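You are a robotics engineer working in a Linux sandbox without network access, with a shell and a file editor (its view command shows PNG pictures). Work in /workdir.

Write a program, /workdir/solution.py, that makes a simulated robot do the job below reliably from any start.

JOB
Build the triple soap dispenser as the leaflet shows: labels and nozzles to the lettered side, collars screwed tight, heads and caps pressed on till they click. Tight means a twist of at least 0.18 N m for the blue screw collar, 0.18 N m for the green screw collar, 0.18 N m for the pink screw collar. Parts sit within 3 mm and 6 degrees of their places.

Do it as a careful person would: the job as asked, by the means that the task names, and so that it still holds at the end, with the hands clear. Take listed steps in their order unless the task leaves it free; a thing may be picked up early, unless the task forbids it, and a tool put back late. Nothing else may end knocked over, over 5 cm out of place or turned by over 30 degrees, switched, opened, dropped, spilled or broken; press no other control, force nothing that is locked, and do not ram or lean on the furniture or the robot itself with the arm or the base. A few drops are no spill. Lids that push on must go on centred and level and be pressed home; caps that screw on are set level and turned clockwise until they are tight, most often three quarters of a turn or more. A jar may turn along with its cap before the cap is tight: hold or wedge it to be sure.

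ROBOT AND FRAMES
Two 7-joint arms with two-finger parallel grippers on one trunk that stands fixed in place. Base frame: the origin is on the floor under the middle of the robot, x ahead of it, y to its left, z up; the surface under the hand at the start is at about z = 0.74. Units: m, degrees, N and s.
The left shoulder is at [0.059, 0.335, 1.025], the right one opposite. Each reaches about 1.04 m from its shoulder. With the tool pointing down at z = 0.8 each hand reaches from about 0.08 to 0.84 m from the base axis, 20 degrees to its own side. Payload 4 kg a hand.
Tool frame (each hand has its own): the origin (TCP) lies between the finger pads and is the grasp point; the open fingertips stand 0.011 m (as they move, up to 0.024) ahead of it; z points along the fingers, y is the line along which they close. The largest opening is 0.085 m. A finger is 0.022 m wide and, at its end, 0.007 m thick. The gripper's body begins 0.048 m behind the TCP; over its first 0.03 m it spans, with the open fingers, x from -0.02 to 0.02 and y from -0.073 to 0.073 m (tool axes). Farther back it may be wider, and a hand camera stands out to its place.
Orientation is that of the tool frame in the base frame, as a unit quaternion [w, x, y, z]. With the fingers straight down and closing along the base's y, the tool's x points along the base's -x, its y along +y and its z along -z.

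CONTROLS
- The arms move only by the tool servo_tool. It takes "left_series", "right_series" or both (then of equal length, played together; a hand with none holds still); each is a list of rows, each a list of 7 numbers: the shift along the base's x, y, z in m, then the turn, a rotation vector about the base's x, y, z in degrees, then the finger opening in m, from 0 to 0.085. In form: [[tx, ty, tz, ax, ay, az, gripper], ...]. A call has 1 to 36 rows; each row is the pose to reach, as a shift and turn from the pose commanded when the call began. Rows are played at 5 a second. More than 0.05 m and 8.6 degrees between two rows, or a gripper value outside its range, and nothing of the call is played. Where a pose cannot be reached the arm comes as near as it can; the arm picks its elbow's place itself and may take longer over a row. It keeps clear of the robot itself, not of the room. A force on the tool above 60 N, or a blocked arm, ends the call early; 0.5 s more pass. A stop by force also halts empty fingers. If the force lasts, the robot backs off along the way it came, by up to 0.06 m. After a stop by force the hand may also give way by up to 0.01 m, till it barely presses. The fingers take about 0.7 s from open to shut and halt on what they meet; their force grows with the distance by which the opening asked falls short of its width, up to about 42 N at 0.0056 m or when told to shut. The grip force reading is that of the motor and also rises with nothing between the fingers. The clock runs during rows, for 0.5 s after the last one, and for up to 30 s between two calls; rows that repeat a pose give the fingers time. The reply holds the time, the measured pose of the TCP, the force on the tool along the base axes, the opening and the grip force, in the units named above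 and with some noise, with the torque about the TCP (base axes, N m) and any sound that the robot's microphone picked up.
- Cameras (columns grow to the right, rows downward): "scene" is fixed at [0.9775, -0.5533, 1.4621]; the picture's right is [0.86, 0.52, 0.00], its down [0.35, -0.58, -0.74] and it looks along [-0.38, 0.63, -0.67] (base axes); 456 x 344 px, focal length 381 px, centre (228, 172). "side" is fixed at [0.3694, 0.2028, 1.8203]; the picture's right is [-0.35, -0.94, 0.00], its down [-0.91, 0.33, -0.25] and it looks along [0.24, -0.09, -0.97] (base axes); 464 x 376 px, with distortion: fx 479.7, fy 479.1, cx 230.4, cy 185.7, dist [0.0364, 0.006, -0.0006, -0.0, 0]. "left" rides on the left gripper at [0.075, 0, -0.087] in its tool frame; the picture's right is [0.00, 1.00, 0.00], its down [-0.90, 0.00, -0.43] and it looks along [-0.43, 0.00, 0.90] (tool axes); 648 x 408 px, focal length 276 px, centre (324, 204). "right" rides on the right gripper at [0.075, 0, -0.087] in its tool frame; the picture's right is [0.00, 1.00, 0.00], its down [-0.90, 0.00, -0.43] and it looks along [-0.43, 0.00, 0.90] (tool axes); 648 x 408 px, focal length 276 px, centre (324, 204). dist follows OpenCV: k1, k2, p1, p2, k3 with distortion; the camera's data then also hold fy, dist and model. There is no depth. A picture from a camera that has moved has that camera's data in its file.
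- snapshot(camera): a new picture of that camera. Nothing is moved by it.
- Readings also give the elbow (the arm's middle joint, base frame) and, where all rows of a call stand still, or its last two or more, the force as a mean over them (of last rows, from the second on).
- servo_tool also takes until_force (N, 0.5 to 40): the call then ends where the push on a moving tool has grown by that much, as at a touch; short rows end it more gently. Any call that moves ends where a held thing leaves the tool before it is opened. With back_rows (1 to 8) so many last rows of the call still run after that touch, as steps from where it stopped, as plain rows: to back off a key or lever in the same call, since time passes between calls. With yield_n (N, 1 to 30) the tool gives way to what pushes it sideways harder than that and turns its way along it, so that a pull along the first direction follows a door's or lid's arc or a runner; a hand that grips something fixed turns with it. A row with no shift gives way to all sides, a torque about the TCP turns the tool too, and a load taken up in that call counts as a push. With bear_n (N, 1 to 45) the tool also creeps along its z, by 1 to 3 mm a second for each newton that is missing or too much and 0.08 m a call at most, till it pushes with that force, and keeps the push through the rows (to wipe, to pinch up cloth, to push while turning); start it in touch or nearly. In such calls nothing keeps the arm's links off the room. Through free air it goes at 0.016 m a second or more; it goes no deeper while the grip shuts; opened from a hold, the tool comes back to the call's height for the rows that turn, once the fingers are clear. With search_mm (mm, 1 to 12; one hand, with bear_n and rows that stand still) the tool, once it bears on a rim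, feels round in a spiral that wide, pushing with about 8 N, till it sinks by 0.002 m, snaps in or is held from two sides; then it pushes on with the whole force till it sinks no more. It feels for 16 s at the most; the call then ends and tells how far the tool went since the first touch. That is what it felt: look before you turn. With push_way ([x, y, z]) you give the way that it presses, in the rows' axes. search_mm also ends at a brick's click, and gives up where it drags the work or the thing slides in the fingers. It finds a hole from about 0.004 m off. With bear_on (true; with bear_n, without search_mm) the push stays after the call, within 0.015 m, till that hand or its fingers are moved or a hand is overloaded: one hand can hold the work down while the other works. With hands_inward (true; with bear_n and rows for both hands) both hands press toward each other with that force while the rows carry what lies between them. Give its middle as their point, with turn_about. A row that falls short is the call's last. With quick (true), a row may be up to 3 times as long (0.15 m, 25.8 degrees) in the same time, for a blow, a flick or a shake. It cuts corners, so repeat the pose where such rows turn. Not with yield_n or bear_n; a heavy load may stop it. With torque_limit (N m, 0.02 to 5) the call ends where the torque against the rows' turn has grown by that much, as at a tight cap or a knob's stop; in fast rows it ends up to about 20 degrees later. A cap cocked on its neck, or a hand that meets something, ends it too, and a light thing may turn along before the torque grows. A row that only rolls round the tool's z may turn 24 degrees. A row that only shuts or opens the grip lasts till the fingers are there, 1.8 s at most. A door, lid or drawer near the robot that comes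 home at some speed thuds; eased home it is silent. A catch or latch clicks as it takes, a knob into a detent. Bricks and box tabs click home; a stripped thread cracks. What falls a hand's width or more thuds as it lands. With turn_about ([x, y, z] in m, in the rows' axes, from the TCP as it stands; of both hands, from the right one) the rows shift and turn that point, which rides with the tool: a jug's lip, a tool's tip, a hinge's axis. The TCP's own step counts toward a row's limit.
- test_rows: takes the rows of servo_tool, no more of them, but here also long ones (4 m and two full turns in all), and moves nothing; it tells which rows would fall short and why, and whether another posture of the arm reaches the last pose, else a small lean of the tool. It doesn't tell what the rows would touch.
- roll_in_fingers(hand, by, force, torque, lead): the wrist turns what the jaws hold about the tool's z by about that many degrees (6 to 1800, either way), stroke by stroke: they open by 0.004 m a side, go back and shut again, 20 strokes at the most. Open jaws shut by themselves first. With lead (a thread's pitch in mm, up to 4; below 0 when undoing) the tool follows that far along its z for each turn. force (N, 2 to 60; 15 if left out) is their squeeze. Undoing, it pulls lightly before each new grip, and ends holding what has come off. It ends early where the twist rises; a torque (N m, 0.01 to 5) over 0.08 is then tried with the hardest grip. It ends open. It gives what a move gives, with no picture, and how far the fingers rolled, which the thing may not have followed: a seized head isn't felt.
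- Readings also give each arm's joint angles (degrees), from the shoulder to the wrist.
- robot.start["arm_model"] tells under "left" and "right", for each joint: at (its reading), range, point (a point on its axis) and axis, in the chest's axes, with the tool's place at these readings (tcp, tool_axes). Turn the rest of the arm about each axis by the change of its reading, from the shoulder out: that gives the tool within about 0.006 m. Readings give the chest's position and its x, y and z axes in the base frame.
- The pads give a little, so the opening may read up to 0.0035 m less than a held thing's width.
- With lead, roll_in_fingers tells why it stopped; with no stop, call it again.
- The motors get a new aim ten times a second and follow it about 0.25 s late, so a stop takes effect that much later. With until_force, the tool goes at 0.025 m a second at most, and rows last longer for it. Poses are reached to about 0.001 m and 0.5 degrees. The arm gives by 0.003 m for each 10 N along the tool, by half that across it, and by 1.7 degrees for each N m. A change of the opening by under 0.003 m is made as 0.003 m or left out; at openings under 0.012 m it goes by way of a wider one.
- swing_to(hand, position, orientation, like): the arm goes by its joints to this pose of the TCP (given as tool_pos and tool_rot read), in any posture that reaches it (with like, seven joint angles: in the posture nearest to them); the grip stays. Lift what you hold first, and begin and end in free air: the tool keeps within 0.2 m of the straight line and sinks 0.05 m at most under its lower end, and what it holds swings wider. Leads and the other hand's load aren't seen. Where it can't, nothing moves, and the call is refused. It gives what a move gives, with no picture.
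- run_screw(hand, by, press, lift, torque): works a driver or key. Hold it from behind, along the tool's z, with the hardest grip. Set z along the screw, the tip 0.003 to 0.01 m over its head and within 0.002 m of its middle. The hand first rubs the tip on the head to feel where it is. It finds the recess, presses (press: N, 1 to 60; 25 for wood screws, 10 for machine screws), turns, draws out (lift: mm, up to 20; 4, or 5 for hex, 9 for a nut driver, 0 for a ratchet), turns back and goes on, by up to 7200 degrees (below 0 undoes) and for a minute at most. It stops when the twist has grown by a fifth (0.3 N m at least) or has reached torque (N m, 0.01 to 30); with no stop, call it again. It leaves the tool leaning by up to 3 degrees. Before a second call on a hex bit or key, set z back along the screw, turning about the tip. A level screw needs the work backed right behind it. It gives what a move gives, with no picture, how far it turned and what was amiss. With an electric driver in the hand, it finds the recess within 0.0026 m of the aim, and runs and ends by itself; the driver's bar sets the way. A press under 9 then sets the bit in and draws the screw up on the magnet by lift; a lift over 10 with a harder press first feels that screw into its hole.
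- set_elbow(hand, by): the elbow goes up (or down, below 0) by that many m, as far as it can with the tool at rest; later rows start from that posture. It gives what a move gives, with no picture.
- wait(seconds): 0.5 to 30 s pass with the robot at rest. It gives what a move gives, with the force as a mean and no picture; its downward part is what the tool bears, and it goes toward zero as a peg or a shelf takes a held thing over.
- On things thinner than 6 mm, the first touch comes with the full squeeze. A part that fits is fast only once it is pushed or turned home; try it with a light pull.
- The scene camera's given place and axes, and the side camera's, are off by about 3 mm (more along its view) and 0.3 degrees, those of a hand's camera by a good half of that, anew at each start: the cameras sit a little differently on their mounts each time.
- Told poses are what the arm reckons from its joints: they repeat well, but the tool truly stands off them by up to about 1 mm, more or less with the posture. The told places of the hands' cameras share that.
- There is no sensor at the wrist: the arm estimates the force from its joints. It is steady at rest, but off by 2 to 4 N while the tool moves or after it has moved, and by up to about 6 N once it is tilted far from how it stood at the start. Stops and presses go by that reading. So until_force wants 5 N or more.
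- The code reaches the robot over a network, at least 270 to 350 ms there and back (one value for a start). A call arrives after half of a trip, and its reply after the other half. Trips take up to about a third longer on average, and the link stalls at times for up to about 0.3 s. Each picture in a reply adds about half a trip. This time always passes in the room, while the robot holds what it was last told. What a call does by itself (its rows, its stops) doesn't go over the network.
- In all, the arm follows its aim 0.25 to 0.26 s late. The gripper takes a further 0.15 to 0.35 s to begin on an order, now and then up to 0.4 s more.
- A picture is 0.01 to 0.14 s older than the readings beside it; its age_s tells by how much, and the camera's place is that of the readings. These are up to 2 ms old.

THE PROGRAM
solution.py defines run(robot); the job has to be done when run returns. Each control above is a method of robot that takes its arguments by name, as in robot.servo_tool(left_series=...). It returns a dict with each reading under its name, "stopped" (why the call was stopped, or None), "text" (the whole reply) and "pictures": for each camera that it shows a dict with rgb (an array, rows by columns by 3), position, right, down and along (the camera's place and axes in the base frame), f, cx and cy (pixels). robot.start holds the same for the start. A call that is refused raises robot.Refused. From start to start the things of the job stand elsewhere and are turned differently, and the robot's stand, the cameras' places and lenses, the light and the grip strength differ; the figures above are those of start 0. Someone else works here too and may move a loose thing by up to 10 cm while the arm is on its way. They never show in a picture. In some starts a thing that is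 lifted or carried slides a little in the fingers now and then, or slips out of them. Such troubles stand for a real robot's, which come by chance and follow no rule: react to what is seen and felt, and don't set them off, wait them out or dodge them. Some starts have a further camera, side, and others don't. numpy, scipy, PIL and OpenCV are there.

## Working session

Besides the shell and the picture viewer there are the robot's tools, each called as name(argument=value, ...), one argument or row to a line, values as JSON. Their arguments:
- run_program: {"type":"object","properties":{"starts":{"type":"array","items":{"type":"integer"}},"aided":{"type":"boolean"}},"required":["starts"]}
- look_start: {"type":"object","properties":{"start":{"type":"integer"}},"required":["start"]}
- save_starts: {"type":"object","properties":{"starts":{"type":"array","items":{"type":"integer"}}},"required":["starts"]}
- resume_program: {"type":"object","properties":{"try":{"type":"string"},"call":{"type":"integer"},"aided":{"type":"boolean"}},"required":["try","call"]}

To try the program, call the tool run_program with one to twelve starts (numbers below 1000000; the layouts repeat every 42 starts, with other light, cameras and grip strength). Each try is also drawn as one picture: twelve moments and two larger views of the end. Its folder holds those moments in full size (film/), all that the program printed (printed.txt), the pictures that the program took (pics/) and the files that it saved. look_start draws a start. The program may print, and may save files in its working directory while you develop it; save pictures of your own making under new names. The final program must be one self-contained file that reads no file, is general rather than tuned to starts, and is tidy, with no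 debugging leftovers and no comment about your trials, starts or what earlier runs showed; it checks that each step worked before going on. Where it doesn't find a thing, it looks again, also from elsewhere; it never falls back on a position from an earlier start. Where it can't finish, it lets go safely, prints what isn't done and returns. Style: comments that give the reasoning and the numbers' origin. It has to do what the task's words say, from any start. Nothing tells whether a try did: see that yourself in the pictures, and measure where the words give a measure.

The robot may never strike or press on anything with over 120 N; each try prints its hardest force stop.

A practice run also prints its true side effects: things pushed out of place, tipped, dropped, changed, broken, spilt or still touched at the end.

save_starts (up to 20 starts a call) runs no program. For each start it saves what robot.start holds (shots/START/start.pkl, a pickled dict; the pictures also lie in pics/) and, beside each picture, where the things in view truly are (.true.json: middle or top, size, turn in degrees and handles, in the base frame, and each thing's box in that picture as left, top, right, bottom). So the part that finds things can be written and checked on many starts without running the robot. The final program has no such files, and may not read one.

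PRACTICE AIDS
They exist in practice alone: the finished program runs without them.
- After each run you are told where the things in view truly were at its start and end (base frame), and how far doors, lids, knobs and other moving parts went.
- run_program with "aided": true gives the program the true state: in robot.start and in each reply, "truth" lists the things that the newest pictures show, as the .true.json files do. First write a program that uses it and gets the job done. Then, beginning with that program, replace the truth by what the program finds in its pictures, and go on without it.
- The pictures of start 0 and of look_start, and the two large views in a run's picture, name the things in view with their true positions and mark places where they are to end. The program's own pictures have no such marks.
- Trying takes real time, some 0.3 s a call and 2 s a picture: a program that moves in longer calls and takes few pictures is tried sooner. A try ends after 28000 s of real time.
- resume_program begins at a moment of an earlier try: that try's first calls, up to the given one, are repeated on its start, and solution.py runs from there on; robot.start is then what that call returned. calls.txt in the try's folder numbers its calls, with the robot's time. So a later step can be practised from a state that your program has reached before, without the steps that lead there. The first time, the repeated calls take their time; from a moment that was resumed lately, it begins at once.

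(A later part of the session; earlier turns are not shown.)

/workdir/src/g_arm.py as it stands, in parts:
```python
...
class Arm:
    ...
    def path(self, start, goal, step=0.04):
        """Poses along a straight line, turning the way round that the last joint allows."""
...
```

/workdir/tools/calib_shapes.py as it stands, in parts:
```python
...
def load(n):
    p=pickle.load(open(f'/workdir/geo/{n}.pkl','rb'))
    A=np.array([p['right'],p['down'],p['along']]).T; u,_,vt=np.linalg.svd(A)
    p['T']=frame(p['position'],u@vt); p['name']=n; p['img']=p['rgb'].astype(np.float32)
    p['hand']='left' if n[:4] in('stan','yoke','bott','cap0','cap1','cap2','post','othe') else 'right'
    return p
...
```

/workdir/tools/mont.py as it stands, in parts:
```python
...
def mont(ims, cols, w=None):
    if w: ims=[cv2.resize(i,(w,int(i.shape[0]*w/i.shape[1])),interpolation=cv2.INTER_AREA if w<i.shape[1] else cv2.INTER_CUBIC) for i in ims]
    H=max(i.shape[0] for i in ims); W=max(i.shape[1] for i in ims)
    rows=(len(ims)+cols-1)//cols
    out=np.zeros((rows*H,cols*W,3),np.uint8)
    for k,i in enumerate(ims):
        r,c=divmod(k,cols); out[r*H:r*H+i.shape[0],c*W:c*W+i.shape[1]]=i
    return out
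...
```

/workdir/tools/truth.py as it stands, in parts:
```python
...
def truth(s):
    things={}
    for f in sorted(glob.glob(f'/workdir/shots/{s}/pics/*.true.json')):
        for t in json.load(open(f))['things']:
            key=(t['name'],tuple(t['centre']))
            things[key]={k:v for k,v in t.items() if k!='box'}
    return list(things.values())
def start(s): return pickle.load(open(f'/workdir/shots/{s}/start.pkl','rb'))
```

```bash
cd /workdir && cat src/a_head.py src/b_geom.py src/c_shape.py src/g_arm.py dev/survey.py
```

```text
"""Builds the triple soap dispenser in the leaflet's order."""
import itertools
import math

import cv2
import numpy as np
from scipy.ndimage import gaussian_filter1d
from scipy.spatial.transform import Rotation
# ------------------------------------------------------------------------------------------------
# Poses are 4x4 matrices, lengths are metres and angles degrees, as in the robot's controls.
# ------------------------------------------------------------------------------------------------

def frame(at=(0, 0, 0), axes=None):
    pose = np.eye(4)
    pose[:3, 3] = at
    if axes is not None:
        pose[:3, :3] = axes
    return pose


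def turn(vector):
    return Rotation.from_rotvec(vector, degrees=True).as_matrix()


def turn_between(start, end):
    """The rotation vector, about the base's axes, that leads from one pose to the other."""
    return Rotation.from_matrix(end[:3, :3] @ start[:3, :3].T).as_rotvec(degrees=True)


def upright(x, y, z, yaw=0.0):
    return frame((x, y, z), turn((0, 0, yaw)))


def inverse(pose):
    return frame(-pose[:3, :3].T @ pose[:3, 3], pose[:3, :3].T)


def carry(pose, points):
    return np.asarray(points) @ pose[:3, :3].T + pose[:3, 3]


def shifted(pose, x=0.0, y=0.0, z=0.0):
    return frame((x, y, z)) @ pose


def yaw_of(pose):
    return math.degrees(math.atan2(pose[1, 0] - pose[0, 1], pose[0, 0] + pose[1, 1]))


def lean_of(pose):
    """How far a part's own z leans from the vertical."""
    return math.degrees(math.acos(np.clip(pose[2, 2], -1, 1)))


def wrap(angle, period=360.0):
    return (angle + period / 2) % period - period / 2


def length(vector):
    return float(np.linalg.norm(vector))


def heading(angle):
    return np.array([math.cos(math.radians(angle)), math.sin(math.radians(angle)), 0.0])
# ------------------------------------------------------------------------------------------------
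# Shapes: every part is a few upright prisms. The same model serves for seeing and for clearance.
# ------------------------------------------------------------------------------------------------

class Prism:
    """A rectangle of half sides a, b at (x, y), widened all round by r, from z0 up to z1; with no
    rectangle it is a cylinder. Sizes are given in mm. `edges` names the edges that show well
    enough to fit on: t(op), b(ottom), s(ides), in capitals if only where they form the outline."""

    def __init__(self, r, z0, z1, a=0.0, b=0.0, x=0.0, y=0.0, edges="TBS", n=28):
        self.r, self.z0, self.z1 = r / 1e3, z0 / 1e3, z1 / 1e3
        self.half, self.mid = np.array([a, b]) / 1e3, np.array([x, y]) / 1e3
        self.edges, self.side_count = edges, max(2, n // 4)
        self.ring, self.out = self._ring(n)

    def _ring(self, n):
        """About n points round the cross-section, with their outward normals."""
        points, normals = [], []
        if not self.half.any():
            normals = [heading(360 * k / n)[:2] for k in range(n)]
            points = [self.r * normal for normal in normals]
        else:
            for side in range(4):
                normal, along = heading(90 * side)[:2], heading(90 * side + 90)[:2]
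                reach, span = self.half[side % 2], self.half[1 - side % 2]
                count = max(1, round(n * span / self.half.sum() / 2))
                for k in range(count):
                    points.append(normal * (reach + self.r) + along * span * ((2 * k + 1) / count - 1) * 0.94)
                    normals.append(normal)
        return np.array(points) + self.mid, np.array(normals)

    def flat_distance(self, xy):
        """Signed distance from the cross-section."""
        d = np.abs(xy - self.mid) - self.half
        return np.linalg.norm(np.maximum(d, 0), axis=-1) + np.minimum(d.max(axis=-1), 0) - self.r

    def distance(self, points):
        flat = self.flat_distance(points[..., :2])
        up = np.maximum(self.z0 - points[..., 2], points[..., 2] - self.z1)
        return np.hypot(np.maximum(flat, 0), np.maximum(up, 0)) + np.minimum(np.maximum(flat, up), 0)

    def side_lines(self, eye):
        """The two upright lines where the wall turns away from the eye: foot points and normals."""
        to_eye = eye[:2] - self.mid
        lines = []
        for sign in (1, -1):
            corner = np.zeros(2)
            for _ in range(3):
                way = to_eye - corner
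                spread = math.acos(min(1.0, self.r / max(length(way), 1e-6)))
                normal = heading(math.degrees(math.atan2(way[1], way[0]) + sign * spread))[:2]
                corner = np.sign(normal) * self.half
            lines.append((self.mid + corner + self.r * normal, normal))
        return lines


class Shape:
    """Solids less holes. `look` tells how its outline stands out: by 'hue', as 'dark', or 'any' way."""

    def __init__(self, solids, holes=(), look="any"):
        self.solids, self.holes, self.look = solids, holes, look
        self.height = max(s.z1 for s in solids)
        self.radius = max(length(np.abs(s.mid) + s.half) + s.r for s in solids)

    def distance(self, points):
        return np.min([s.distance(points) for s in self.solids], axis=0)

    def blocks(self, points, eye, beyond=0.0):
        """Whether the shape lies between each point and the eye, or up to `beyond` times as far
        behind the point. All in the shape's frame."""
        way = eye - points
        rise = np.where(np.abs(way[:, 2]) < 1e-9, 1e-9, way[:, 2])
        flat = np.maximum((way[:, :2] ** 2).sum(axis=1), 1e-12)
        skin = 0.0002
        hit = np.zeros(len(points), bool)
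        for s in self.solids:
            ends = (np.array([[s.z0 + skin], [s.z1 - skin]]) - points[:, 2]) / rise
            nearest = ((s.mid - points[:, :2]) * way[:, :2]).sum(axis=1) / flat
            reach = (length(s.half) + s.r) / np.sqrt(flat)
            first = np.maximum(np.maximum(ends.min(axis=0), nearest - reach), -beyond)
            last = np.minimum(np.minimum(ends.max(axis=0), nearest + reach), 1.0)
            test = np.flatnonzero((last > first) & ~hit)
            if len(test):
                t = first[test] + np.linspace(0, 1, 11)[:, None] * (last - first)[test]
                along = points[test] + t[..., None] * way[test]
                inside = s.flat_distance(along[..., :2]) < -skin
                for h in self.holes:
                    if h.z0 < s.z1 and h.z1 > s.z0:
                        inside &= h.distance(along) > skin
                hit[test] = inside.any(axis=0)
        return hit

    def edges(self, eye):
        """Edge points as seen from the eye: place, direction across the edge (out of the solid or
        hole), whether it is a hole's, and whether it is in sight. All in the shape's frame."""
        rows = []
        for s in (*self.solids, *self.holes):
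            hole = s in self.holes
            for letter in s.edges:
                if letter in "sS":
                    count = s.side_count
                    heights = s.z0 + (s.z1 - s.z0) * (np.arange(count) + 0.5) / count
                    for foot, normal in s.side_lines(eye):
                        rows.append(np.column_stack([np.tile(foot, (count, 1)), heights, np.tile(
                            [*normal, 0, 0, 0, 1, hole, letter == "S"], (count, 1))]))
                else:
                    z, up = (s.z1, 1.0) if letter in "tT" else (s.z0, -1.0)
                    one = np.ones(len(s.ring))
                    rows.append(np.column_stack([s.ring, z * one, s.out, (0 if hole else up) * one, -s.out[:, 1],
                                                 s.out[:, 0], 0 * one, hole * one, letter.isupper() * one]))
        rows = np.concatenate(rows)
        points, outward, tangent = rows[:, :3], rows[:, 3:6], rows[:, 6:9]
        hole, outline_only = rows[:, 9] > 0, rows[:, 10] > 0
        across = np.cross(tangent, eye - points)
        across /= np.maximum(np.linalg.norm(across, axis=1, keepdims=True), 1e-9)
        across *= np.where((across * outward).sum(axis=1) < 0, -1.0, 1.0)[:, None]
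        outline = ~self.blocks(points + 0.0008 * across, eye, beyond=2.0) & ~hole
        seen = ~self.blocks(points, eye) & (outline | ~outline_only)
        return points, across, hole, outline, seen
# ------------------------------------------------------------------------------------------------
# The arms
# ------------------------------------------------------------------------------------------------

OPEN = 0.085
WRIST_BEHIND = 0.3095   # wrist centre behind the TCP, from arm_model
REACH = (0.27, 0.717)   # shoulder to wrist with the elbow bent by 140 and by 25 degrees (limits: 145, 2)
ROLL = (10.0, 320.0)    # see Arm.roll; the last joint's +-175 degrees less room for the elbow's swing
POINT_DOWN = np.diag([-1.0, 1.0, -1.0])


class Blocked(Exception):
    """A move did not get where it was sent."""


def tool_pose(at, yaw, tilt=0.0):
    """Fingers down, closing along a level line. The camera looks toward `yaw`, and `tilt` swings
    the fingertips that way too."""
    return frame(at, turn((0, 0, yaw)) @ turn((0, -tilt, 0)) @ POINT_DOWN)


def tool_yaw(pose):
    return math.degrees(math.atan2(-pose[0, 1], pose[1, 1]))


class Arm:
    def __init__(self, robot, side, readings):
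        self.robot, self.side, self.readings = robot, side, readings
        self.sign = 1.0 if side == "left" else -1.0
        self.shoulder = np.add(robot.start["arm_model"][side]["point"][1], robot.start["chest position"])
        self.aim = self.pose            # the commanded pose, from which all rows count
        self.opening = OPEN             # the commanded opening
        self.load = None                # the part in the fingers
        self.grip = None                # its pose in the tool frame

    @property
    def pose(self):
        w, x, y, z = self.readings[self.side + "_tool_rot"]
        return frame(self.readings[self.side + "_tool_pos"], Rotation.from_quat([x, y, z, w]).as_matrix())

    @property
    def width(self):
        return self.readings[self.side + "_grip_width"]

    @property
    def force(self):
        return np.array(self.readings[self.side + "_wrist_force"])

    def wrist(self, pose):
        return pose[:3, 3] - WRIST_BEHIND * pose[:3, 2]

    def bearing(self, point):
        return math.degrees(math.atan2(point[1] - self.shoulder[1], point[0] - self.shoulder[0]))

    def roll(self, pose):
        """How far the tool is turned away from looking straight out from the shoulder, which is
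        where the last joint has its dead sector: each arm can only turn one way round from there."""
        return (self.sign * (tool_yaw(pose) - self.bearing(self.wrist(pose))) + 20) % 360 - 20

    def stretch(self, pose):
        return length(self.wrist(pose) - self.shoulder)

    def reaches(self, pose):
        return REACH[0] <= self.stretch(pose) <= REACH[1] and ROLL[0] <= self.roll(pose) <= ROLL[1]

    def path(self, start, goal, step=0.04):
        """Poses along a straight line, turning the way round that the last joint allows."""
        spin = wrap(tool_yaw(goal) - tool_yaw(start))
        if abs(spin) > 15:
            allowed = (self.sign * (self.roll(goal) - self.roll(start))
                       + self.bearing(self.wrist(goal)) - self.bearing(self.wrist(start)))
            spin += 360 * round((allowed - spin) / 360)
        rest = turn_between(start, upright(0, 0, 0, -spin) @ goal)
        shift = goal[:3, 3] - start[:3, 3]
        count = max(1, math.ceil(length(shift) / step), math.ceil((abs(spin) + length(rest)) / 8))
        return [frame(start[:3, 3] + t * shift, turn((0, 0, t * spin)) @ turn(t * rest) @ start[:3, :3])
                for t in np.arange(1, count + 1) / count]

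    def rows(self, poses):
        return [[*map(float, pose[:3, 3] - self.aim[:3, 3]), *map(float, turn_between(self.aim, pose)),
                 float(self.opening)] for pose in poses]

    def call(self, control, **arguments):
        reply = getattr(self.robot, control)(**arguments)
        self.readings.update(reply)
        return reply

    def play(self, poses, **options):
        """Runs the poses as rows; gives the reason for a stop, or None."""
        for first in range(0, len(poses), 20):      # 20 rows of 8 degrees stay short of half a turn
            part = poses[first:first + 20]
            reply = self.call("servo_tool", **{self.side + "_series": self.rows(part)}, **options)
            off = length(self.pose[:3, 3] - part[-1][:3, 3]) > 0.006 or length(turn_between(self.pose, part[-1])) > 3
            if reply["stopped"] or off or "bear_n" in options:
                self.aim = self.pose
                return reply["stopped"] or (None if "bear_n" in options else "fell short")
            self.aim = part[-1]
        return None

    def move(self, *goals, step=0.04, rest=0):
        """Through free air, by way of each goal; `rest` more rows let the arm settle."""
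        poses = []
        for goal in goals:
            poses += self.path(poses[-1] if poses else self.aim, goal, step)
        stopped = self.play(poses + poses[-1:] * rest)
        if stopped:
            raise Blocked(stopped)

    def set_fingers(self, opening):
        self.opening = float(np.clip(opening, 0, OPEN))
        self.play([self.aim])
import pickle
def run(robot):
    rd=dict(robot.start)
    L,R=Arm(robot,'left',rd),Arm(robot,'right',rd)
    pics=[]
    def sp(a,x,y,z,tilt):
        return tool_pose((x,y,z),a.bearing((x,y))+a.sign*12,tilt)
    plan=[(0.33,1.08,0,0),(0.46,1.06,0,0),(0.60,1.02,15,0),(0.60,1.02,15,1),(0.46,1.06,0,1),(0.33,1.08,0,1)]
    for x,z,tilt,k in plan:
        gl=sp(L,x,(0.42,0.14)[k],z,tilt); gr=sp(R,x,(-0.14,-0.42)[k],z,tilt)
        pl,pr=L.path(L.aim,gl),R.path(R.aim,gr); n=max(len(pl),len(pr))+1
        pl+=pl[-1:]*(n-len(pl)); pr+=pr[-1:]*(n-len(pr))
        r=L.call('servo_tool',left_series=L.rows(pl),right_series=R.rows(pr))
        L.aim,R.aim=gl,gr
        print(r['stopped'],[(round(length(a.pose[:3,3]-a.aim[:3,3])*1e3,1),round(a.roll(a.pose)),r[a.side+'_joint angles']) for a in(L,R)])
        for a in (L,R):
            p=dict(robot.snapshot(camera=a.side)['pictures'][a.side]); p['tool']=a.pose; p['side']=a.side; p['width']=a.width; pics.append(p)
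    pickle.dump(dict(pics=pics,start=robot.start),open('survey.pkl','wb'))
```

View /workdir/start0/pics/000_scene.png

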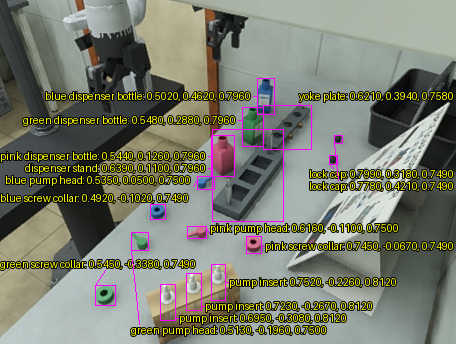

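```bash
cd /workdir && cat tools/truth.py tools/mont.py tools/cal2.py && ls view runs && python3 -c "
import sys; sys.path.insert(0,'tools')
from truth import *
import json
t=truth(0)
print(json.dumps(t)[:3000])
s=start(0)
print(s['arm_model'])
"
```

```text
import json,glob,pickle
def truth(s):
    things={}
    for f in sorted(glob.glob(f'/workdir/shots/{s}/pics/*.true.json')):
        for t in json.load(open(f))['things']:
            key=(t['name'],tuple(t['centre']))
            things[key]={k:v for k,v in t.items() if k!='box'}
    return list(things.values())
def start(s): return pickle.load(open(f'/workdir/shots/{s}/start.pkl','rb'))
import sys, numpy as np, cv2, pickle
def mont(ims, cols, w=None):
    if w: ims=[cv2.resize(i,(w,int(i.shape[0]*w/i.shape[1])),interpolation=cv2.INTER_AREA if w<i.shape[1] else cv2.INTER_CUBIC) for i in ims]
    H=max(i.shape[0] for i in ims); W=max(i.shape[1] for i in ims)
    rows=(len(ims)+cols-1)//cols
    out=np.zeros((rows*H,cols*W,3),np.uint8)
    for k,i in enumerate(ims):
        r,c=divmod(k,cols); out[r*H:r*H+i.shape[0],c*W:c*W+i.shape[1]]=i
    return out
def lab(i,t):
    i=np.ascontiguousarray(i); cv2.putText(i,str(t),(4,16),cv2.FONT_HERSHEY_SIMPLEX,0.55,(0,0,0),3); cv2.putText(i,str(t),(4,16),cv2.FONT_HERSHEY_SIMPLEX,0.55,(0,255,255),1); return i
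exec(open('/workdir/tools/calib_shapes.py').read())
def rack(P):
    so=[Prism(0.5,P['rt0'],P['rt'],P['ra']-.5,P['rb']-.5,edges='tb',n=40),Prism(0.5,0,P['rf'],P['fa']-.5,P['fb']-.5,edges='TB',n=40)]
    for k in(-1,1): so.append(Prism(.5,P['rf'],P['rt0'],4,P['rb']-.5,x=k*(P['ra']-5),edges=''))
    for k in(-1,0,1):
        x=k*P['ip']
        so+=[Prism(P['fr'],P['rt'],P['ft'],x=x,edges='t',n=20),Prism(P['ur'],P['ft'],P['ut'],x=x,edges='ts',n=16),Prism(P['sr'],P['ut'],P['st'],x=x,edges='ts',n=12),
             Prism(P['lr'],P['l0'],P['rt0'],x=x,edges='s',n=12),Prism(P['tr'],12,P['l0']-6,x=x,edges='s',n=24)]
    return Shape(so),upright(P['x']/1e3,P['y']/1e3,.74,P['yaw']),np.zeros(3)
def head(P):
    so=[Prism(P['hr'],0,P['hh1'],edges='TBS'),Prism(P['hr2'],P['hh1'],P['hh'],edges='T'),Prism(.5,P['n0'],P['n1'],P['nw']-.5,(P['nl']-8)/2-.5,y=-(P['nl']+8)/2,edges='TB',n=24)]
    return Shape(so,[],'hue'),upright(P['hx']/1e3,P['hy']/1e3,.74,P['hyaw']),np.array([1,-.7,-.3])
def collar(P):
    so=[Prism(P['cr'],0,P['ch'],edges='TBS')]
    return Shape(so,[Prism(P['ci'],0,P['ch']+1e-3,edges='t',n=20)],'hue'),upright(P['cx']/1e3,P['cy']/1e3,.74),np.array([-.5,1,-.5])
P=dict(x=438,y=-273,yaw=-68,ra=85,rb=24,rt0=82,rt=90,rf=6,fa=85,fb=30,ip=50,fr=13.5,ft=92,ur=7,ut=114,sr=4,st=131,lr=8.5,l0=65,tr=3,
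 hx=501-11.9*-1,hy=-444-1.5,hyaw=-97,hr=12,hh1=18,hr2=11,hh=20,n0=11,n1=19,nw=4,nl=36,cx=314,cy=-329,cr=17,ch=18,ci=7.5)
V=lambda s:[load(n) for n in s.split()]
calibrate([(rack,V('rack0 rack1 rack2 rack3 rack4 rack5')),(head,V('head0 head1 head2 head3')),(collar,V('collar0 collar1 collar2'))],P,{'right':np.zeros(6)},Rs=(10,7,5,3,2,2),draw='/workdir/view/a.png')
runs:
004_start1
005_start0
006_start37
007_start37
008_start37
009_start10
009_start14
009_start3

view:
a.png
b.png
c.png
[{"name": "dispenser stand", "centre": [0.639, 0.11, 0.796], "size": [0.26, 0.08, 0.113], "yaw": -89.0, "tilt": 0, "foot_top_z": [0.74, 0.853]}, {"name": "blue dispenser bottle", "centre": [0.502, 0.462, 0.796], "size": [0.048, 0.048, 0.113], "yaw": 18.0, "tilt": 0, "foot_top_z": [0.74, 0.853]}, {"name": "pump insert", "centre": [0.752, -0.226, 0.812], "size": [0.027, 0.027, 0.12], "yaw": -125.0, "tilt": 0, "foot_top_z": [0.752, 0.872]}, {"name": "green dispenser bottle", "centre": [0.548, 0.288, 0.796], "size": [0.048, 0.048, 0.113], "yaw": 78.0, "tilt": 0, "foot_top_z": [0.74, 0.853]}, {"name": "pump insert", "centre": [0.723, -0.267, 0.812], "size": [0.027, 0.027, 0.12], "yaw": -125.0, "tilt": 0, "foot_top_z": [0.752, 0.872]}, {"name": "pink dispenser bottle", "centre": [0.544, 0.126, 0.796], "size": [0.048, 0.048, 0.113], "yaw": 158.0, "tilt": 0, "foot_top_z": [0.74, 0.853]}, {"name": "pump insert", "centre": [0.695, -0.308, 0.812], "size": [0.027, 0.027, 0.12], "yaw": -125.0, "tilt": 0, "foot_top_z": [0.752, 0.872]}, {"name": "yoke plate", "centre": [0.621, 0.394, 0.758], "size": [0.254, 0.048, 0.008], "yaw": -92.0, "tilt": 0, "foot_top_z": [0.754, 0.762]}, {"name": "blue screw collar", "centre": [0.492, -0.102, 0.749], "size": [0.034, 0.034, 0.018], "yaw": -97.0, "tilt": 0, "foot_top_z":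 [0.74, 0.758]}, {"name": "blue pump head", "centre": [0.535, 0.05, 0.75], "size": [0.024, 0.048, 0.02], "yaw": 154.0, "tilt": 0, "foot_top_z": [0.74, 0.76]}, {"name": "green screw collar", "centre": [0.545, -0.338, 0.749], "size": [0.034, 0.034, 0.018], "yaw": -135.0, "tilt": 0, "foot_top_z": [0.74, 0.758]}, {"name": "green pump head", "centre": [0.513, -0.196, 0.75], "size": [0.024, 0.048, 0.02], "yaw": -102.0, "tilt": 0, "foot_top_z": [0.74, 0.76]}, {"name": "pink screw collar", "centre": [0.745, -0.067, 0.749], "size": [0.034, 0.034, 0.018], "yaw": -17.0, "tilt": 0, "foot_top_z": [0.74, 0.758]}, {"name": "pink pump head", "centre": [0.616, -0.11, 0.75], "size": [0.024, 0.048, 0.02], "yaw": -32.0, "tilt": 0, "foot_top_z": [0.74, 0.76]}, {"name": "lock cap", "centre": [0.799, 0.318, 0.749], "size": [0.021, 0.021, 0.019], "yaw": 87.0, "tilt": 0, "foot_top_z": [0.74, 0.759]}, {"name": "lock cap", "centre": [0.778, 0.421, 0.749], "size": [0.021, 0.021, 0.019], "yaw": 14.0, "tilt": 0, "foot_top_z": [0.74, 0.759]}]
{'left': {'at': [-8.71, 20.45, -28.41, 85.96, 9.88, 76.08, 159.44], 'range': [[-175.0, 175.0], [-126.0, 126.0], [-175.0, 175.0], [2.0, 145.0], [-175.0, 175.0], [-117.0, 117.0], [-175.0, 175.0]], 'point': [[0.06, 0.33, -0.1284], [0.0592, 0.3353, 0.0], [0.1309, 0.3527, 0.1971], [0.2015, 0.3579, 0.3953], [0.389, 0.2809, 0.3462], [0.4852, 0.2446, 0.3208], [0.4852, 0.2445, 0.1533]], 'axis': [[0.0, 0.0, -1.0], [-0.1515, 0.9885, 0.0], [0.3453, 0.0529, 0.937], [0.3075, 0.9369, -0.1662], [0.9088, -0.3409, -0.2405], [0.3513, 0.9363, 0.0003], [0.0002, 0.0002, -1.0]], 'slides': [False, False, False, False, False, False, False], 'tcp': [0.4852, 0.2445, 0.0113], 'tool_axes': [[-1.0, 0.0002, -0.0002], [0.0002, 1.0, 0.0002], [0.0002, 0.0002, -1.0]]}, 'right': {'at': [15.16, 22.72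, -24.77, 78.23, 9.43, 81.03, 140.28], 'range': [[-175.0, 175.0], [-126.0, 126.0], [-175.0, 175.0], [2.0, 145.0], [-175.0, 175.0], [-117.0, 117.0], [-175.0, 175.0]], 'point': [[0.06, -0.33, -0.1284], [0.0614, -0.3352, 0.0], [0.1415, -0.3201, 0.1941], [0.216, -0.2939, 0.3891], [0.3706, -0.1574, 0.3578], [0.451, -0.0905, 0.3414], [0.451, -0.0903, 0.1739]], 'axis': [[0.0, 0.0, 1.0], [-0.2615, 0.9652, 0.0], [-0.3728, -0.101, -0.9224], [-0.6105, 0.7753, 0.1619], [-0.7601, -0.631, 0.1551], [-0.6387, 0.7694, -0.0001], [-0.0007, -0.0005, 1.0]], 'slides': [False, False, False, False, False, False, False], 'tcp': [0.4511, -0.0902, 0.0319], 'tool_axes': [[-1.0, 0.0004, -0.0007], [0.0004, 1.0, 0.0005], [0.0007, 0.0005, -1.0]]}}
```

```bash
cd /workdir && cat runs/009_start3/printed.txt | cut -c1-260; python3 -c "
import sys; sys.path.insert(0,'tools')
from truth import *; from mont import *
d=pickle.load(open('runs/009_start3/survey.pkl','rb'))
ims=[lab(p['rgb'].copy(),p['side']+str(np.round(p['tool'][:3,3],2))) for p in d['pics']]
cv2.imwrite('view/a.png',mont(ims,3,520)[:,:,::-1])
"
```

```text
None [(0.4, 12, [-41.2, -3.2, -21.0, 103.1, -1.2, 79.8, 171.3]), (0.4, 12, [-31.1, 21.0, -88.7, 95.9, 21.1, 83.9, 143.6])]
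None [(1.1, 12, [-31.3, 16.1, -25.1, 86.7, 7.0, 79.0, 161.9]), (0.7, 12, [-14.6, 33.9, -70.7, 80.0, 31.7, 87.9, 139.8])]
None [(0.8, 14, [-23.1, 25.9, -23.9, 82.4, 17.0, 60.4, 155.2]), (0.4, 14, [-11.2, 39.9, -62.2, 76.7, 45.0, 72.1, 136.8])]
None [(0.5, 14, [1.9, 30.7, -32.6, 76.9, 23.8, 63.9, 150.9]), (0.5, 14, [-42.2, 35.8, -60.7, 82.1, 41.5, 68.6, 137.2])]
None [(0.7, 12, [-0.3, 22.8, -38.8, 80.5, 14.3, 81.5, 155.9]), (0.2, 12, [-56.4, 27.2, -67.8, 86.0, 25.1, 83.8, 144.1])]
None [(0.6, 12, [-5.9, 5.3, -44.6, 96.3, 4.0, 79.8, 164.7]), (0.5, 12, [-116.8, 8.4, -105.4, 102.2, 8.3, 80.1, 160.4])]
```

View /workdir/view/a.png

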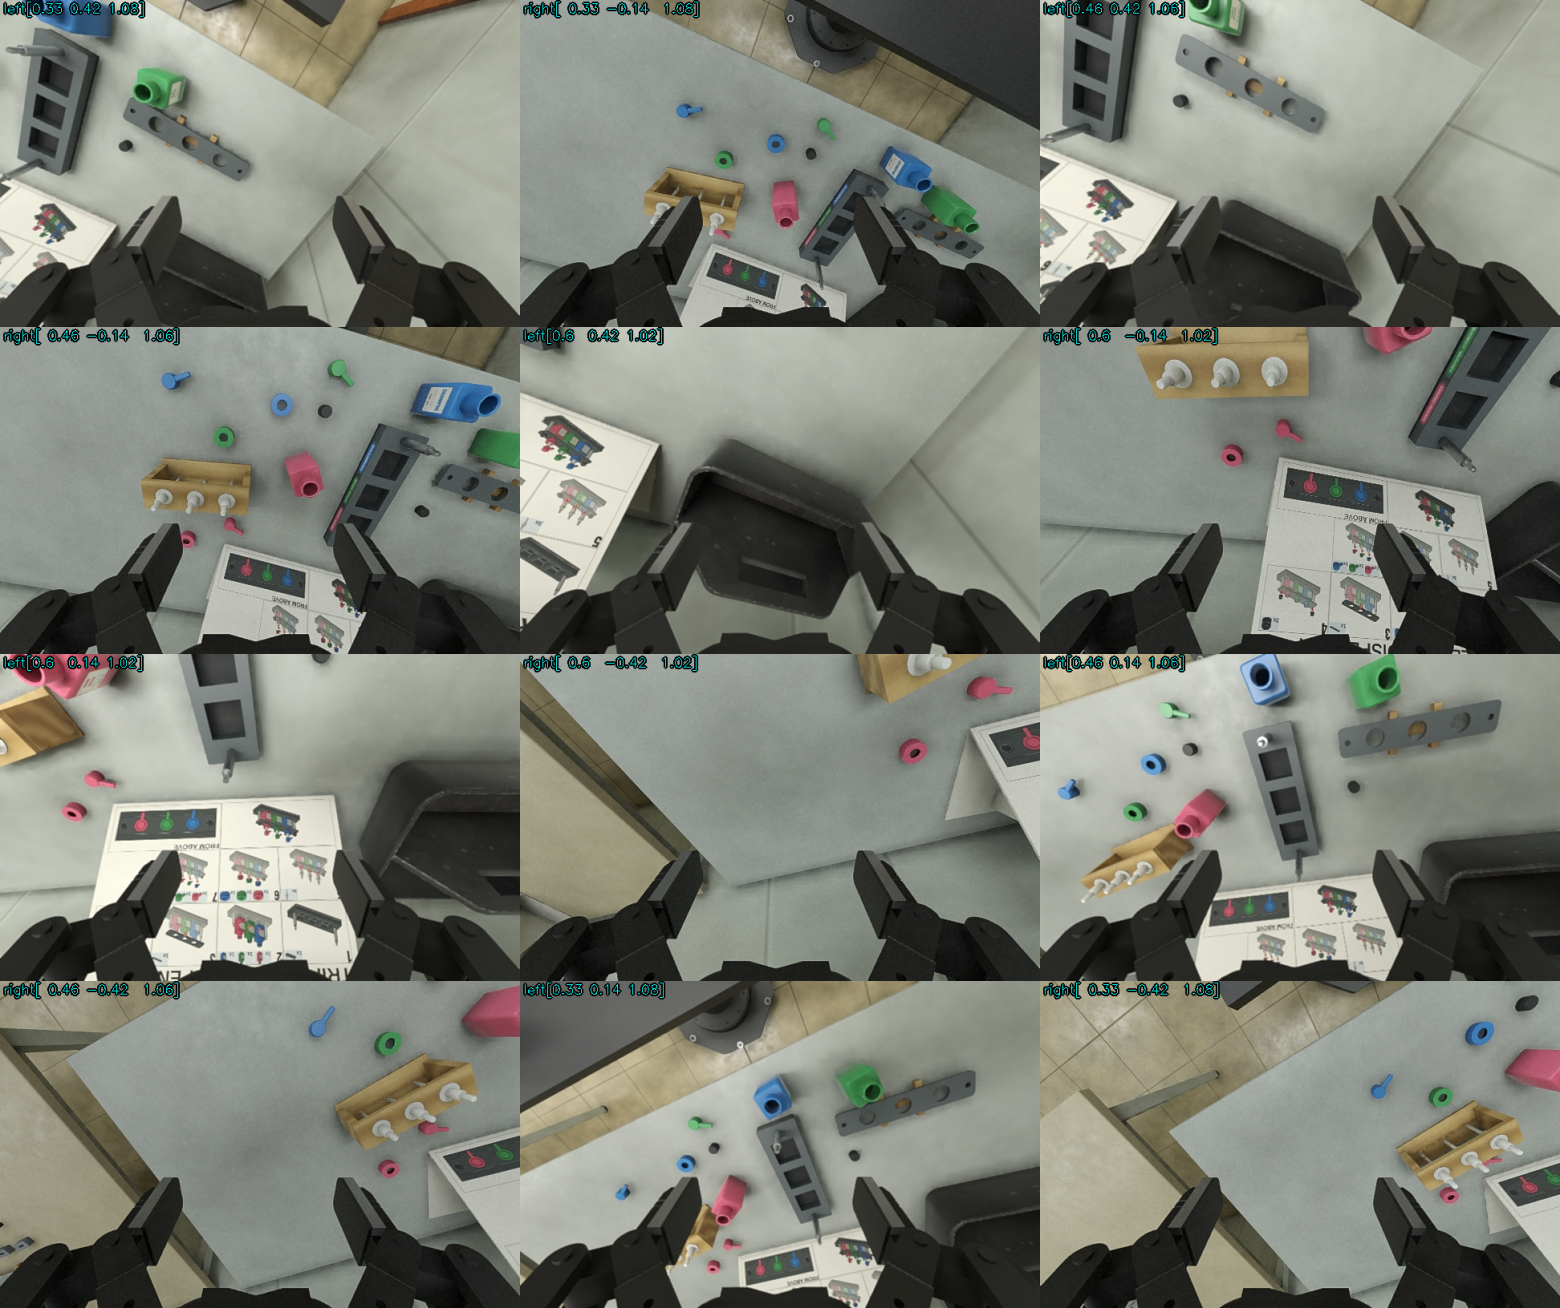

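```bash
cd /workdir && cat tools/cal1.py; sed -n 1,200p tools/calib_shapes.py
```

```text
exec(open('/workdir/tools/calib_shapes.py').read())
def stand(P):
    so=[Prism(P['sr'],0,P['sh'],P['sa']-P['sr'],P['sb']-P['sr'],edges='t',n=60)]
    for k in(-1,1):
        so+=[Prism(P['pr'],P['sh'],P['ph'],x=k*P['px'],edges='Ts',n=12),Prism(P['nr'],P['ph'],P['nh'],x=k*P['px'],edges='Ts',n=12)]
    ho=[Prism(0,P['fl'],P['sh']+1e-3,P['pk'],P['pk'],x=k*P['pitch'],edges='tb',n=24) for k in(-1,0,1)]
    return Shape(so,ho),upright(P['sx']/1e3,P['sy']/1e3,.74,P['syaw']),np.zeros(3)
def yoke(P):
    so=[Prism(6,0,8,P['ya']-6,P['yb']-6,edges='TB',n=60)]
    ho=[Prism(P['yr'],-1e-3,8.001,x=k*P['ypitch'],edges='t',n=20) for k in(-1,0,1)]+[Prism(P['ysr'],-1e-3,8.001,x=k*P['ypx'],edges='t',n=12) for k in(-1,1)]
    return Shape(so,ho,'dark'),upright(P['yx']/1e3,P['yy']/1e3,P['yz']/1e3,P['yyaw']),np.zeros(3)
def bottle(P):
    so=[Prism(P['brc'],0,P['bh'],P['ba']-P['brc'],P['ba']-P['brc'],edges='TBS',n=28),Prism(P['bnr'],P['bh'],P['bt'],edges='TS')]
    return Shape(so,[Prism(P['bir'],60,P['bt']+1e-3,edges='t')],'hue'),upright(P['bx']/1e3,P['by']/1e3,.74,P['byaw']),np.array([-.5,1,-.5])
def cap(P):
    so=[Prism(P['cr'],0,P['ch1'],edges='TBS'),Prism(P['cr2'],P['ch1'],P['ch'],edges='t')]
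    return Shape(so,[],'dark'),upright(P['cx']/1e3,P['cy']/1e3,.74),np.zeros(3)
P=dict(sx=446,sy=-52,syaw=-3,sa=130,sb=40,sr=3,sh=24,fl=6,pk=25,pitch=66,px=113,pr=7,ph=94,nr=4,nh=113,
 yx=481,yy=170,yz=754,yyaw=-88,ya=127,yb=24,yr=15,ypitch=66,ysr=5,ypx=113,
 bx=562,by=341,byaw=55,ba=24,brc=6,bh=85,bnr=14,bt=113,bir=11,cx=301,cy=245,cr=10.5,ch1=17,cr2=8.5,ch=19)
V=lambda s:[load(n) for n in s.split()]
calibrate([(stand,V('stand0 stand1 stand2 stand3 post0')),(yoke,V('yoke0 yoke1 yoke2 yoke3')),(bottle,V('bottle0 bottle1 bottle2 bottle3 bottle4')),(cap,V('cap0 cap1 cap2'))],P,{'left':np.zeros(6)},draw='/workdir/view/a.png',sig=dict(sr=.01))
import sys,pickle; sys.path.insert(0,'/workdir/tools')
from mont import *
for f in ('a_head','b_geom','c_shape'): exec(open(f'/workdir/src/{f}.py').read().replace('count = max(1, round(n * span / self.half.sum() / 2))','count = n//4'))
from scipy.optimize import least_squares
def load(n):
    p=pickle.load(open(f'/workdir/geo/{n}.pkl','rb'))
    A=np.array([p['right'],p['down'],p['along']]).T; u,_,vt=np.linalg.svd(A)
    p['T']=frame(p['position'],u@vt); p['name']=n; p['img']=p['rgb'].astype(np.float32)
    p['hand']='left' if n[:4] in('stan','yoke','bott','cap0','cap1','cap2','post','othe') else 'right'
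    return p
GM=np.zeros((408,648),np.uint8)
cv2.fillPoly(GM,[np.array([[0,408],[0,370],[50,325],[120,315],[195,240],[232,240],[240,280],[205,350],[235,408],[250,375],[400,375],[420,408],[450,350],[415,280],[420,240],[455,240],[535,315],[600,325],[648,370],[648,408]])],1)
def proj(T,P,p):
    c=carry(inverse(T),P); return c[:,:2]/c[:,2:]*p['f']+[p['cx']-.5,p['cy']-.5]
def search(p,uv,n,R,mode,hue):
    s=np.arange(-R-3,R+3.01,.5); t=n[:,::-1]*[1,-1]
    prof=0
    for k in(-1,0,1):
        g=(uv[:,None]+s[None,:,None]*n[:,None]+k*t[:,None]).astype(np.float32)
        prof=prof+cv2.remap(p['img'],g[...,0],g[...,1],cv2.INTER_LINEAR,borderMode=cv2.BORDER_REPLICATE)/3
    d=gaussian_filter1d(prof,1.6,axis=1,order=1)*2
    resp=np.where((mode==0)[:,None],-(d@hue),np.where((mode==1)[:,None],d.mean(2),np.sqrt((d**2).mean(2))))
    sc=resp*np.exp(-.5*(s/(R*.8))**2); sc[:,np.abs(s)>R]=-1
    pk=np.zeros_like(sc,bool); pk[:,1:-1]=(resp[:,1:-1]>=resp[:,:-2])&(resp[:,1:-1]>=resp[:,2:])
    sc[~pk]=-1
    k=np.clip(sc.argmax(1),1,len(s)-2); i=np.arange(len(k))
    a,b,c=resp[i,k-1],resp[i,k],resp[i,k+1]
    off=s[k]+.5*np.clip(.5*(a-c)/np.minimum(a-2*b+c,-1e-6),-1,1)
    return off,np.where(sc[i,k]>0,b,0)
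def calibrate(items,params,cams,free_cam=True,Rs=(7,5,3,2,2),draw=None,sig=None):
    """items: list of (shapefun(params)->(Shape,pose,hue), [views])"""
    names=list(params); x=np.array([params[k] for k in names],float); x0=x.copy()
    hands=list(cams); c0=np.concatenate([cams[h] for h in hands]); x=np.r_[x,c0]
    def unpack(x): return dict(zip(names,x)),{h:x[len(names)+6*i:len(names)+6*i+6] for i,h in enumerate(hands)}
    def geo(x):
        P,C=unpack(x); out=[]
        for fun,views in items:
            sh,pose,hue=fun(P)
            for p in views:
                c=C[p['hand']]; T=p['T']@frame(c[:3]/1e3,turn(c[3:]))
                eye=carry(inverse(pose),T[:3,3])
                out.append((p,sh,pose,hue,T,sh.edges(eye)))
        return out
    for R in Rs:
        obs=[]
        for p,sh,pose,hue,T,(pts,ac,hole,outl,seen) in geo(x):
            uv=proj(T,carry(pose,pts),p); n=proj(T,carry(pose,pts+1e-4*ac),p)-uv
            tg=proj(T,carry(pose,pts+1e-4*np.cross(ac,pts-carry(inverse(pose),T[:3,3]))),p)-uv
            m=tg[:,::-1]*[1,-1]; m/=np.linalg.norm(m,axis=1,keepdims=True); n=m*np.sign((m*n).sum(1))[:,None]
            ok=seen&(uv[:,0]>5)&(uv[:,0]<642)&(uv[:,1]>5)&(uv[:,1]<402)
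            ok[ok]=GM[uv[ok,1].astype(int),uv[ok,0].astype(int)]==0
            mode=np.where(outl,{'hue':0,'dark':1,'any':2}[sh.look],np.where(hole&(sh.look=='hue'),1,2))
            off,st=search(p,uv,n,R,mode,hue); ok&=st>2
            obs.append((ok,uv+off[:,None]*n,n,np.minimum(1,st/8)))
        def res(x):
            r=[]
            for (p,sh,pose,hue,T,e),(ok,tg,n,w) in zip(geo(x),obs):
                if len(e[0])!=len(ok): raise Exception('count')
                r.append((((proj(T,carry(pose,e[0]),p)-tg)*n).sum(1)*w)[ok])
            r.append((x[:len(names)]-x0)/np.array([(sig or {}).get(k,30) for k in names]))
            r.append((x[len(names):]-c0)/np.tile([6,6,6,.6,.6,.6] if free_cam else [1e-3]*6,len(hands)))
            return np.concatenate(r)
        for it in range(3):
            r0=res(x); J=np.array([(res(x+1e-2*e)-r0)/1e-2 for e in np.eye(len(x))]).T
            J[np.abs(J)>40]=0
            dx=np.zeros(len(x))
            for _ in range(8):
                r=r0+J@dx; w=1/(1+(r/max(.4,R/5))**2); w[-len(x):]=1
                H=J.T@(J*w[:,None]); dx=-np.linalg.solve(H,J.T@(w*r0))
            x=x+dx
    r=res(x); print('n',len(r),'median|r|',np.median(np.abs(r)).round(3))
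    sd=np.sqrt(np.diag(np.linalg.inv(H)))*.3
    P,C=unpack(x); print(', '.join(f'{k}={v:.2f}({s:.2f})' for (k,v),s in zip(P.items(),sd))); print({h:c.round(2).tolist() for h,c in C.items()})
    if draw:
        ims=[]
        for (p,sh,pose,hue,T,e),(ok,tg,n,w) in zip(geo(x),obs):
            uv=proj(T,carry(pose,e[0]),p); lo=np.maximum(uv[ok].min(0)-8,0).astype(int); hi=(uv[ok].max(0)+8).astype(int)
            k=min(480/(hi-lo).max(),8)
            im=cv2.resize(p['rgb'][lo[1]:hi[1],lo[0]:hi[0],::-1],None,fx=k,fy=k,interpolation=cv2.INTER_CUBIC)
            for q,t,g,nn in zip(uv[e[4]],tg[e[4]],ok[e[4]],n[e[4]]):
                cv2.circle(im,tuple(((q-lo+.5)*k).astype(int)),1,(0,255,255) if g and abs((q-t)@nn)<.6 else (0,0,255),-1)
            ims.append(lab(im,p['name']))
        cv2.imwrite(draw,mont(ims,4))
    return P,C
```

```bash
cd /workdir && python3 -c "
import sys; sys.path.insert(0,'tools')
from truth import *; from mont import *
ims=[]
for n in 'stand0 stand2 post0 yoke1 bottle0 bottle3 cap0 rack1 rack4 head1 collar0 grip2'.split():
    p=pickle.load(open(f'geo/{n}.pkl','rb')); ims.append(lab(p['rgb'].copy(),n))
cv2.imwrite('view/a.png',mont(ims,3,520)[:,:,::-1])
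"
```

```text
(no output)
```

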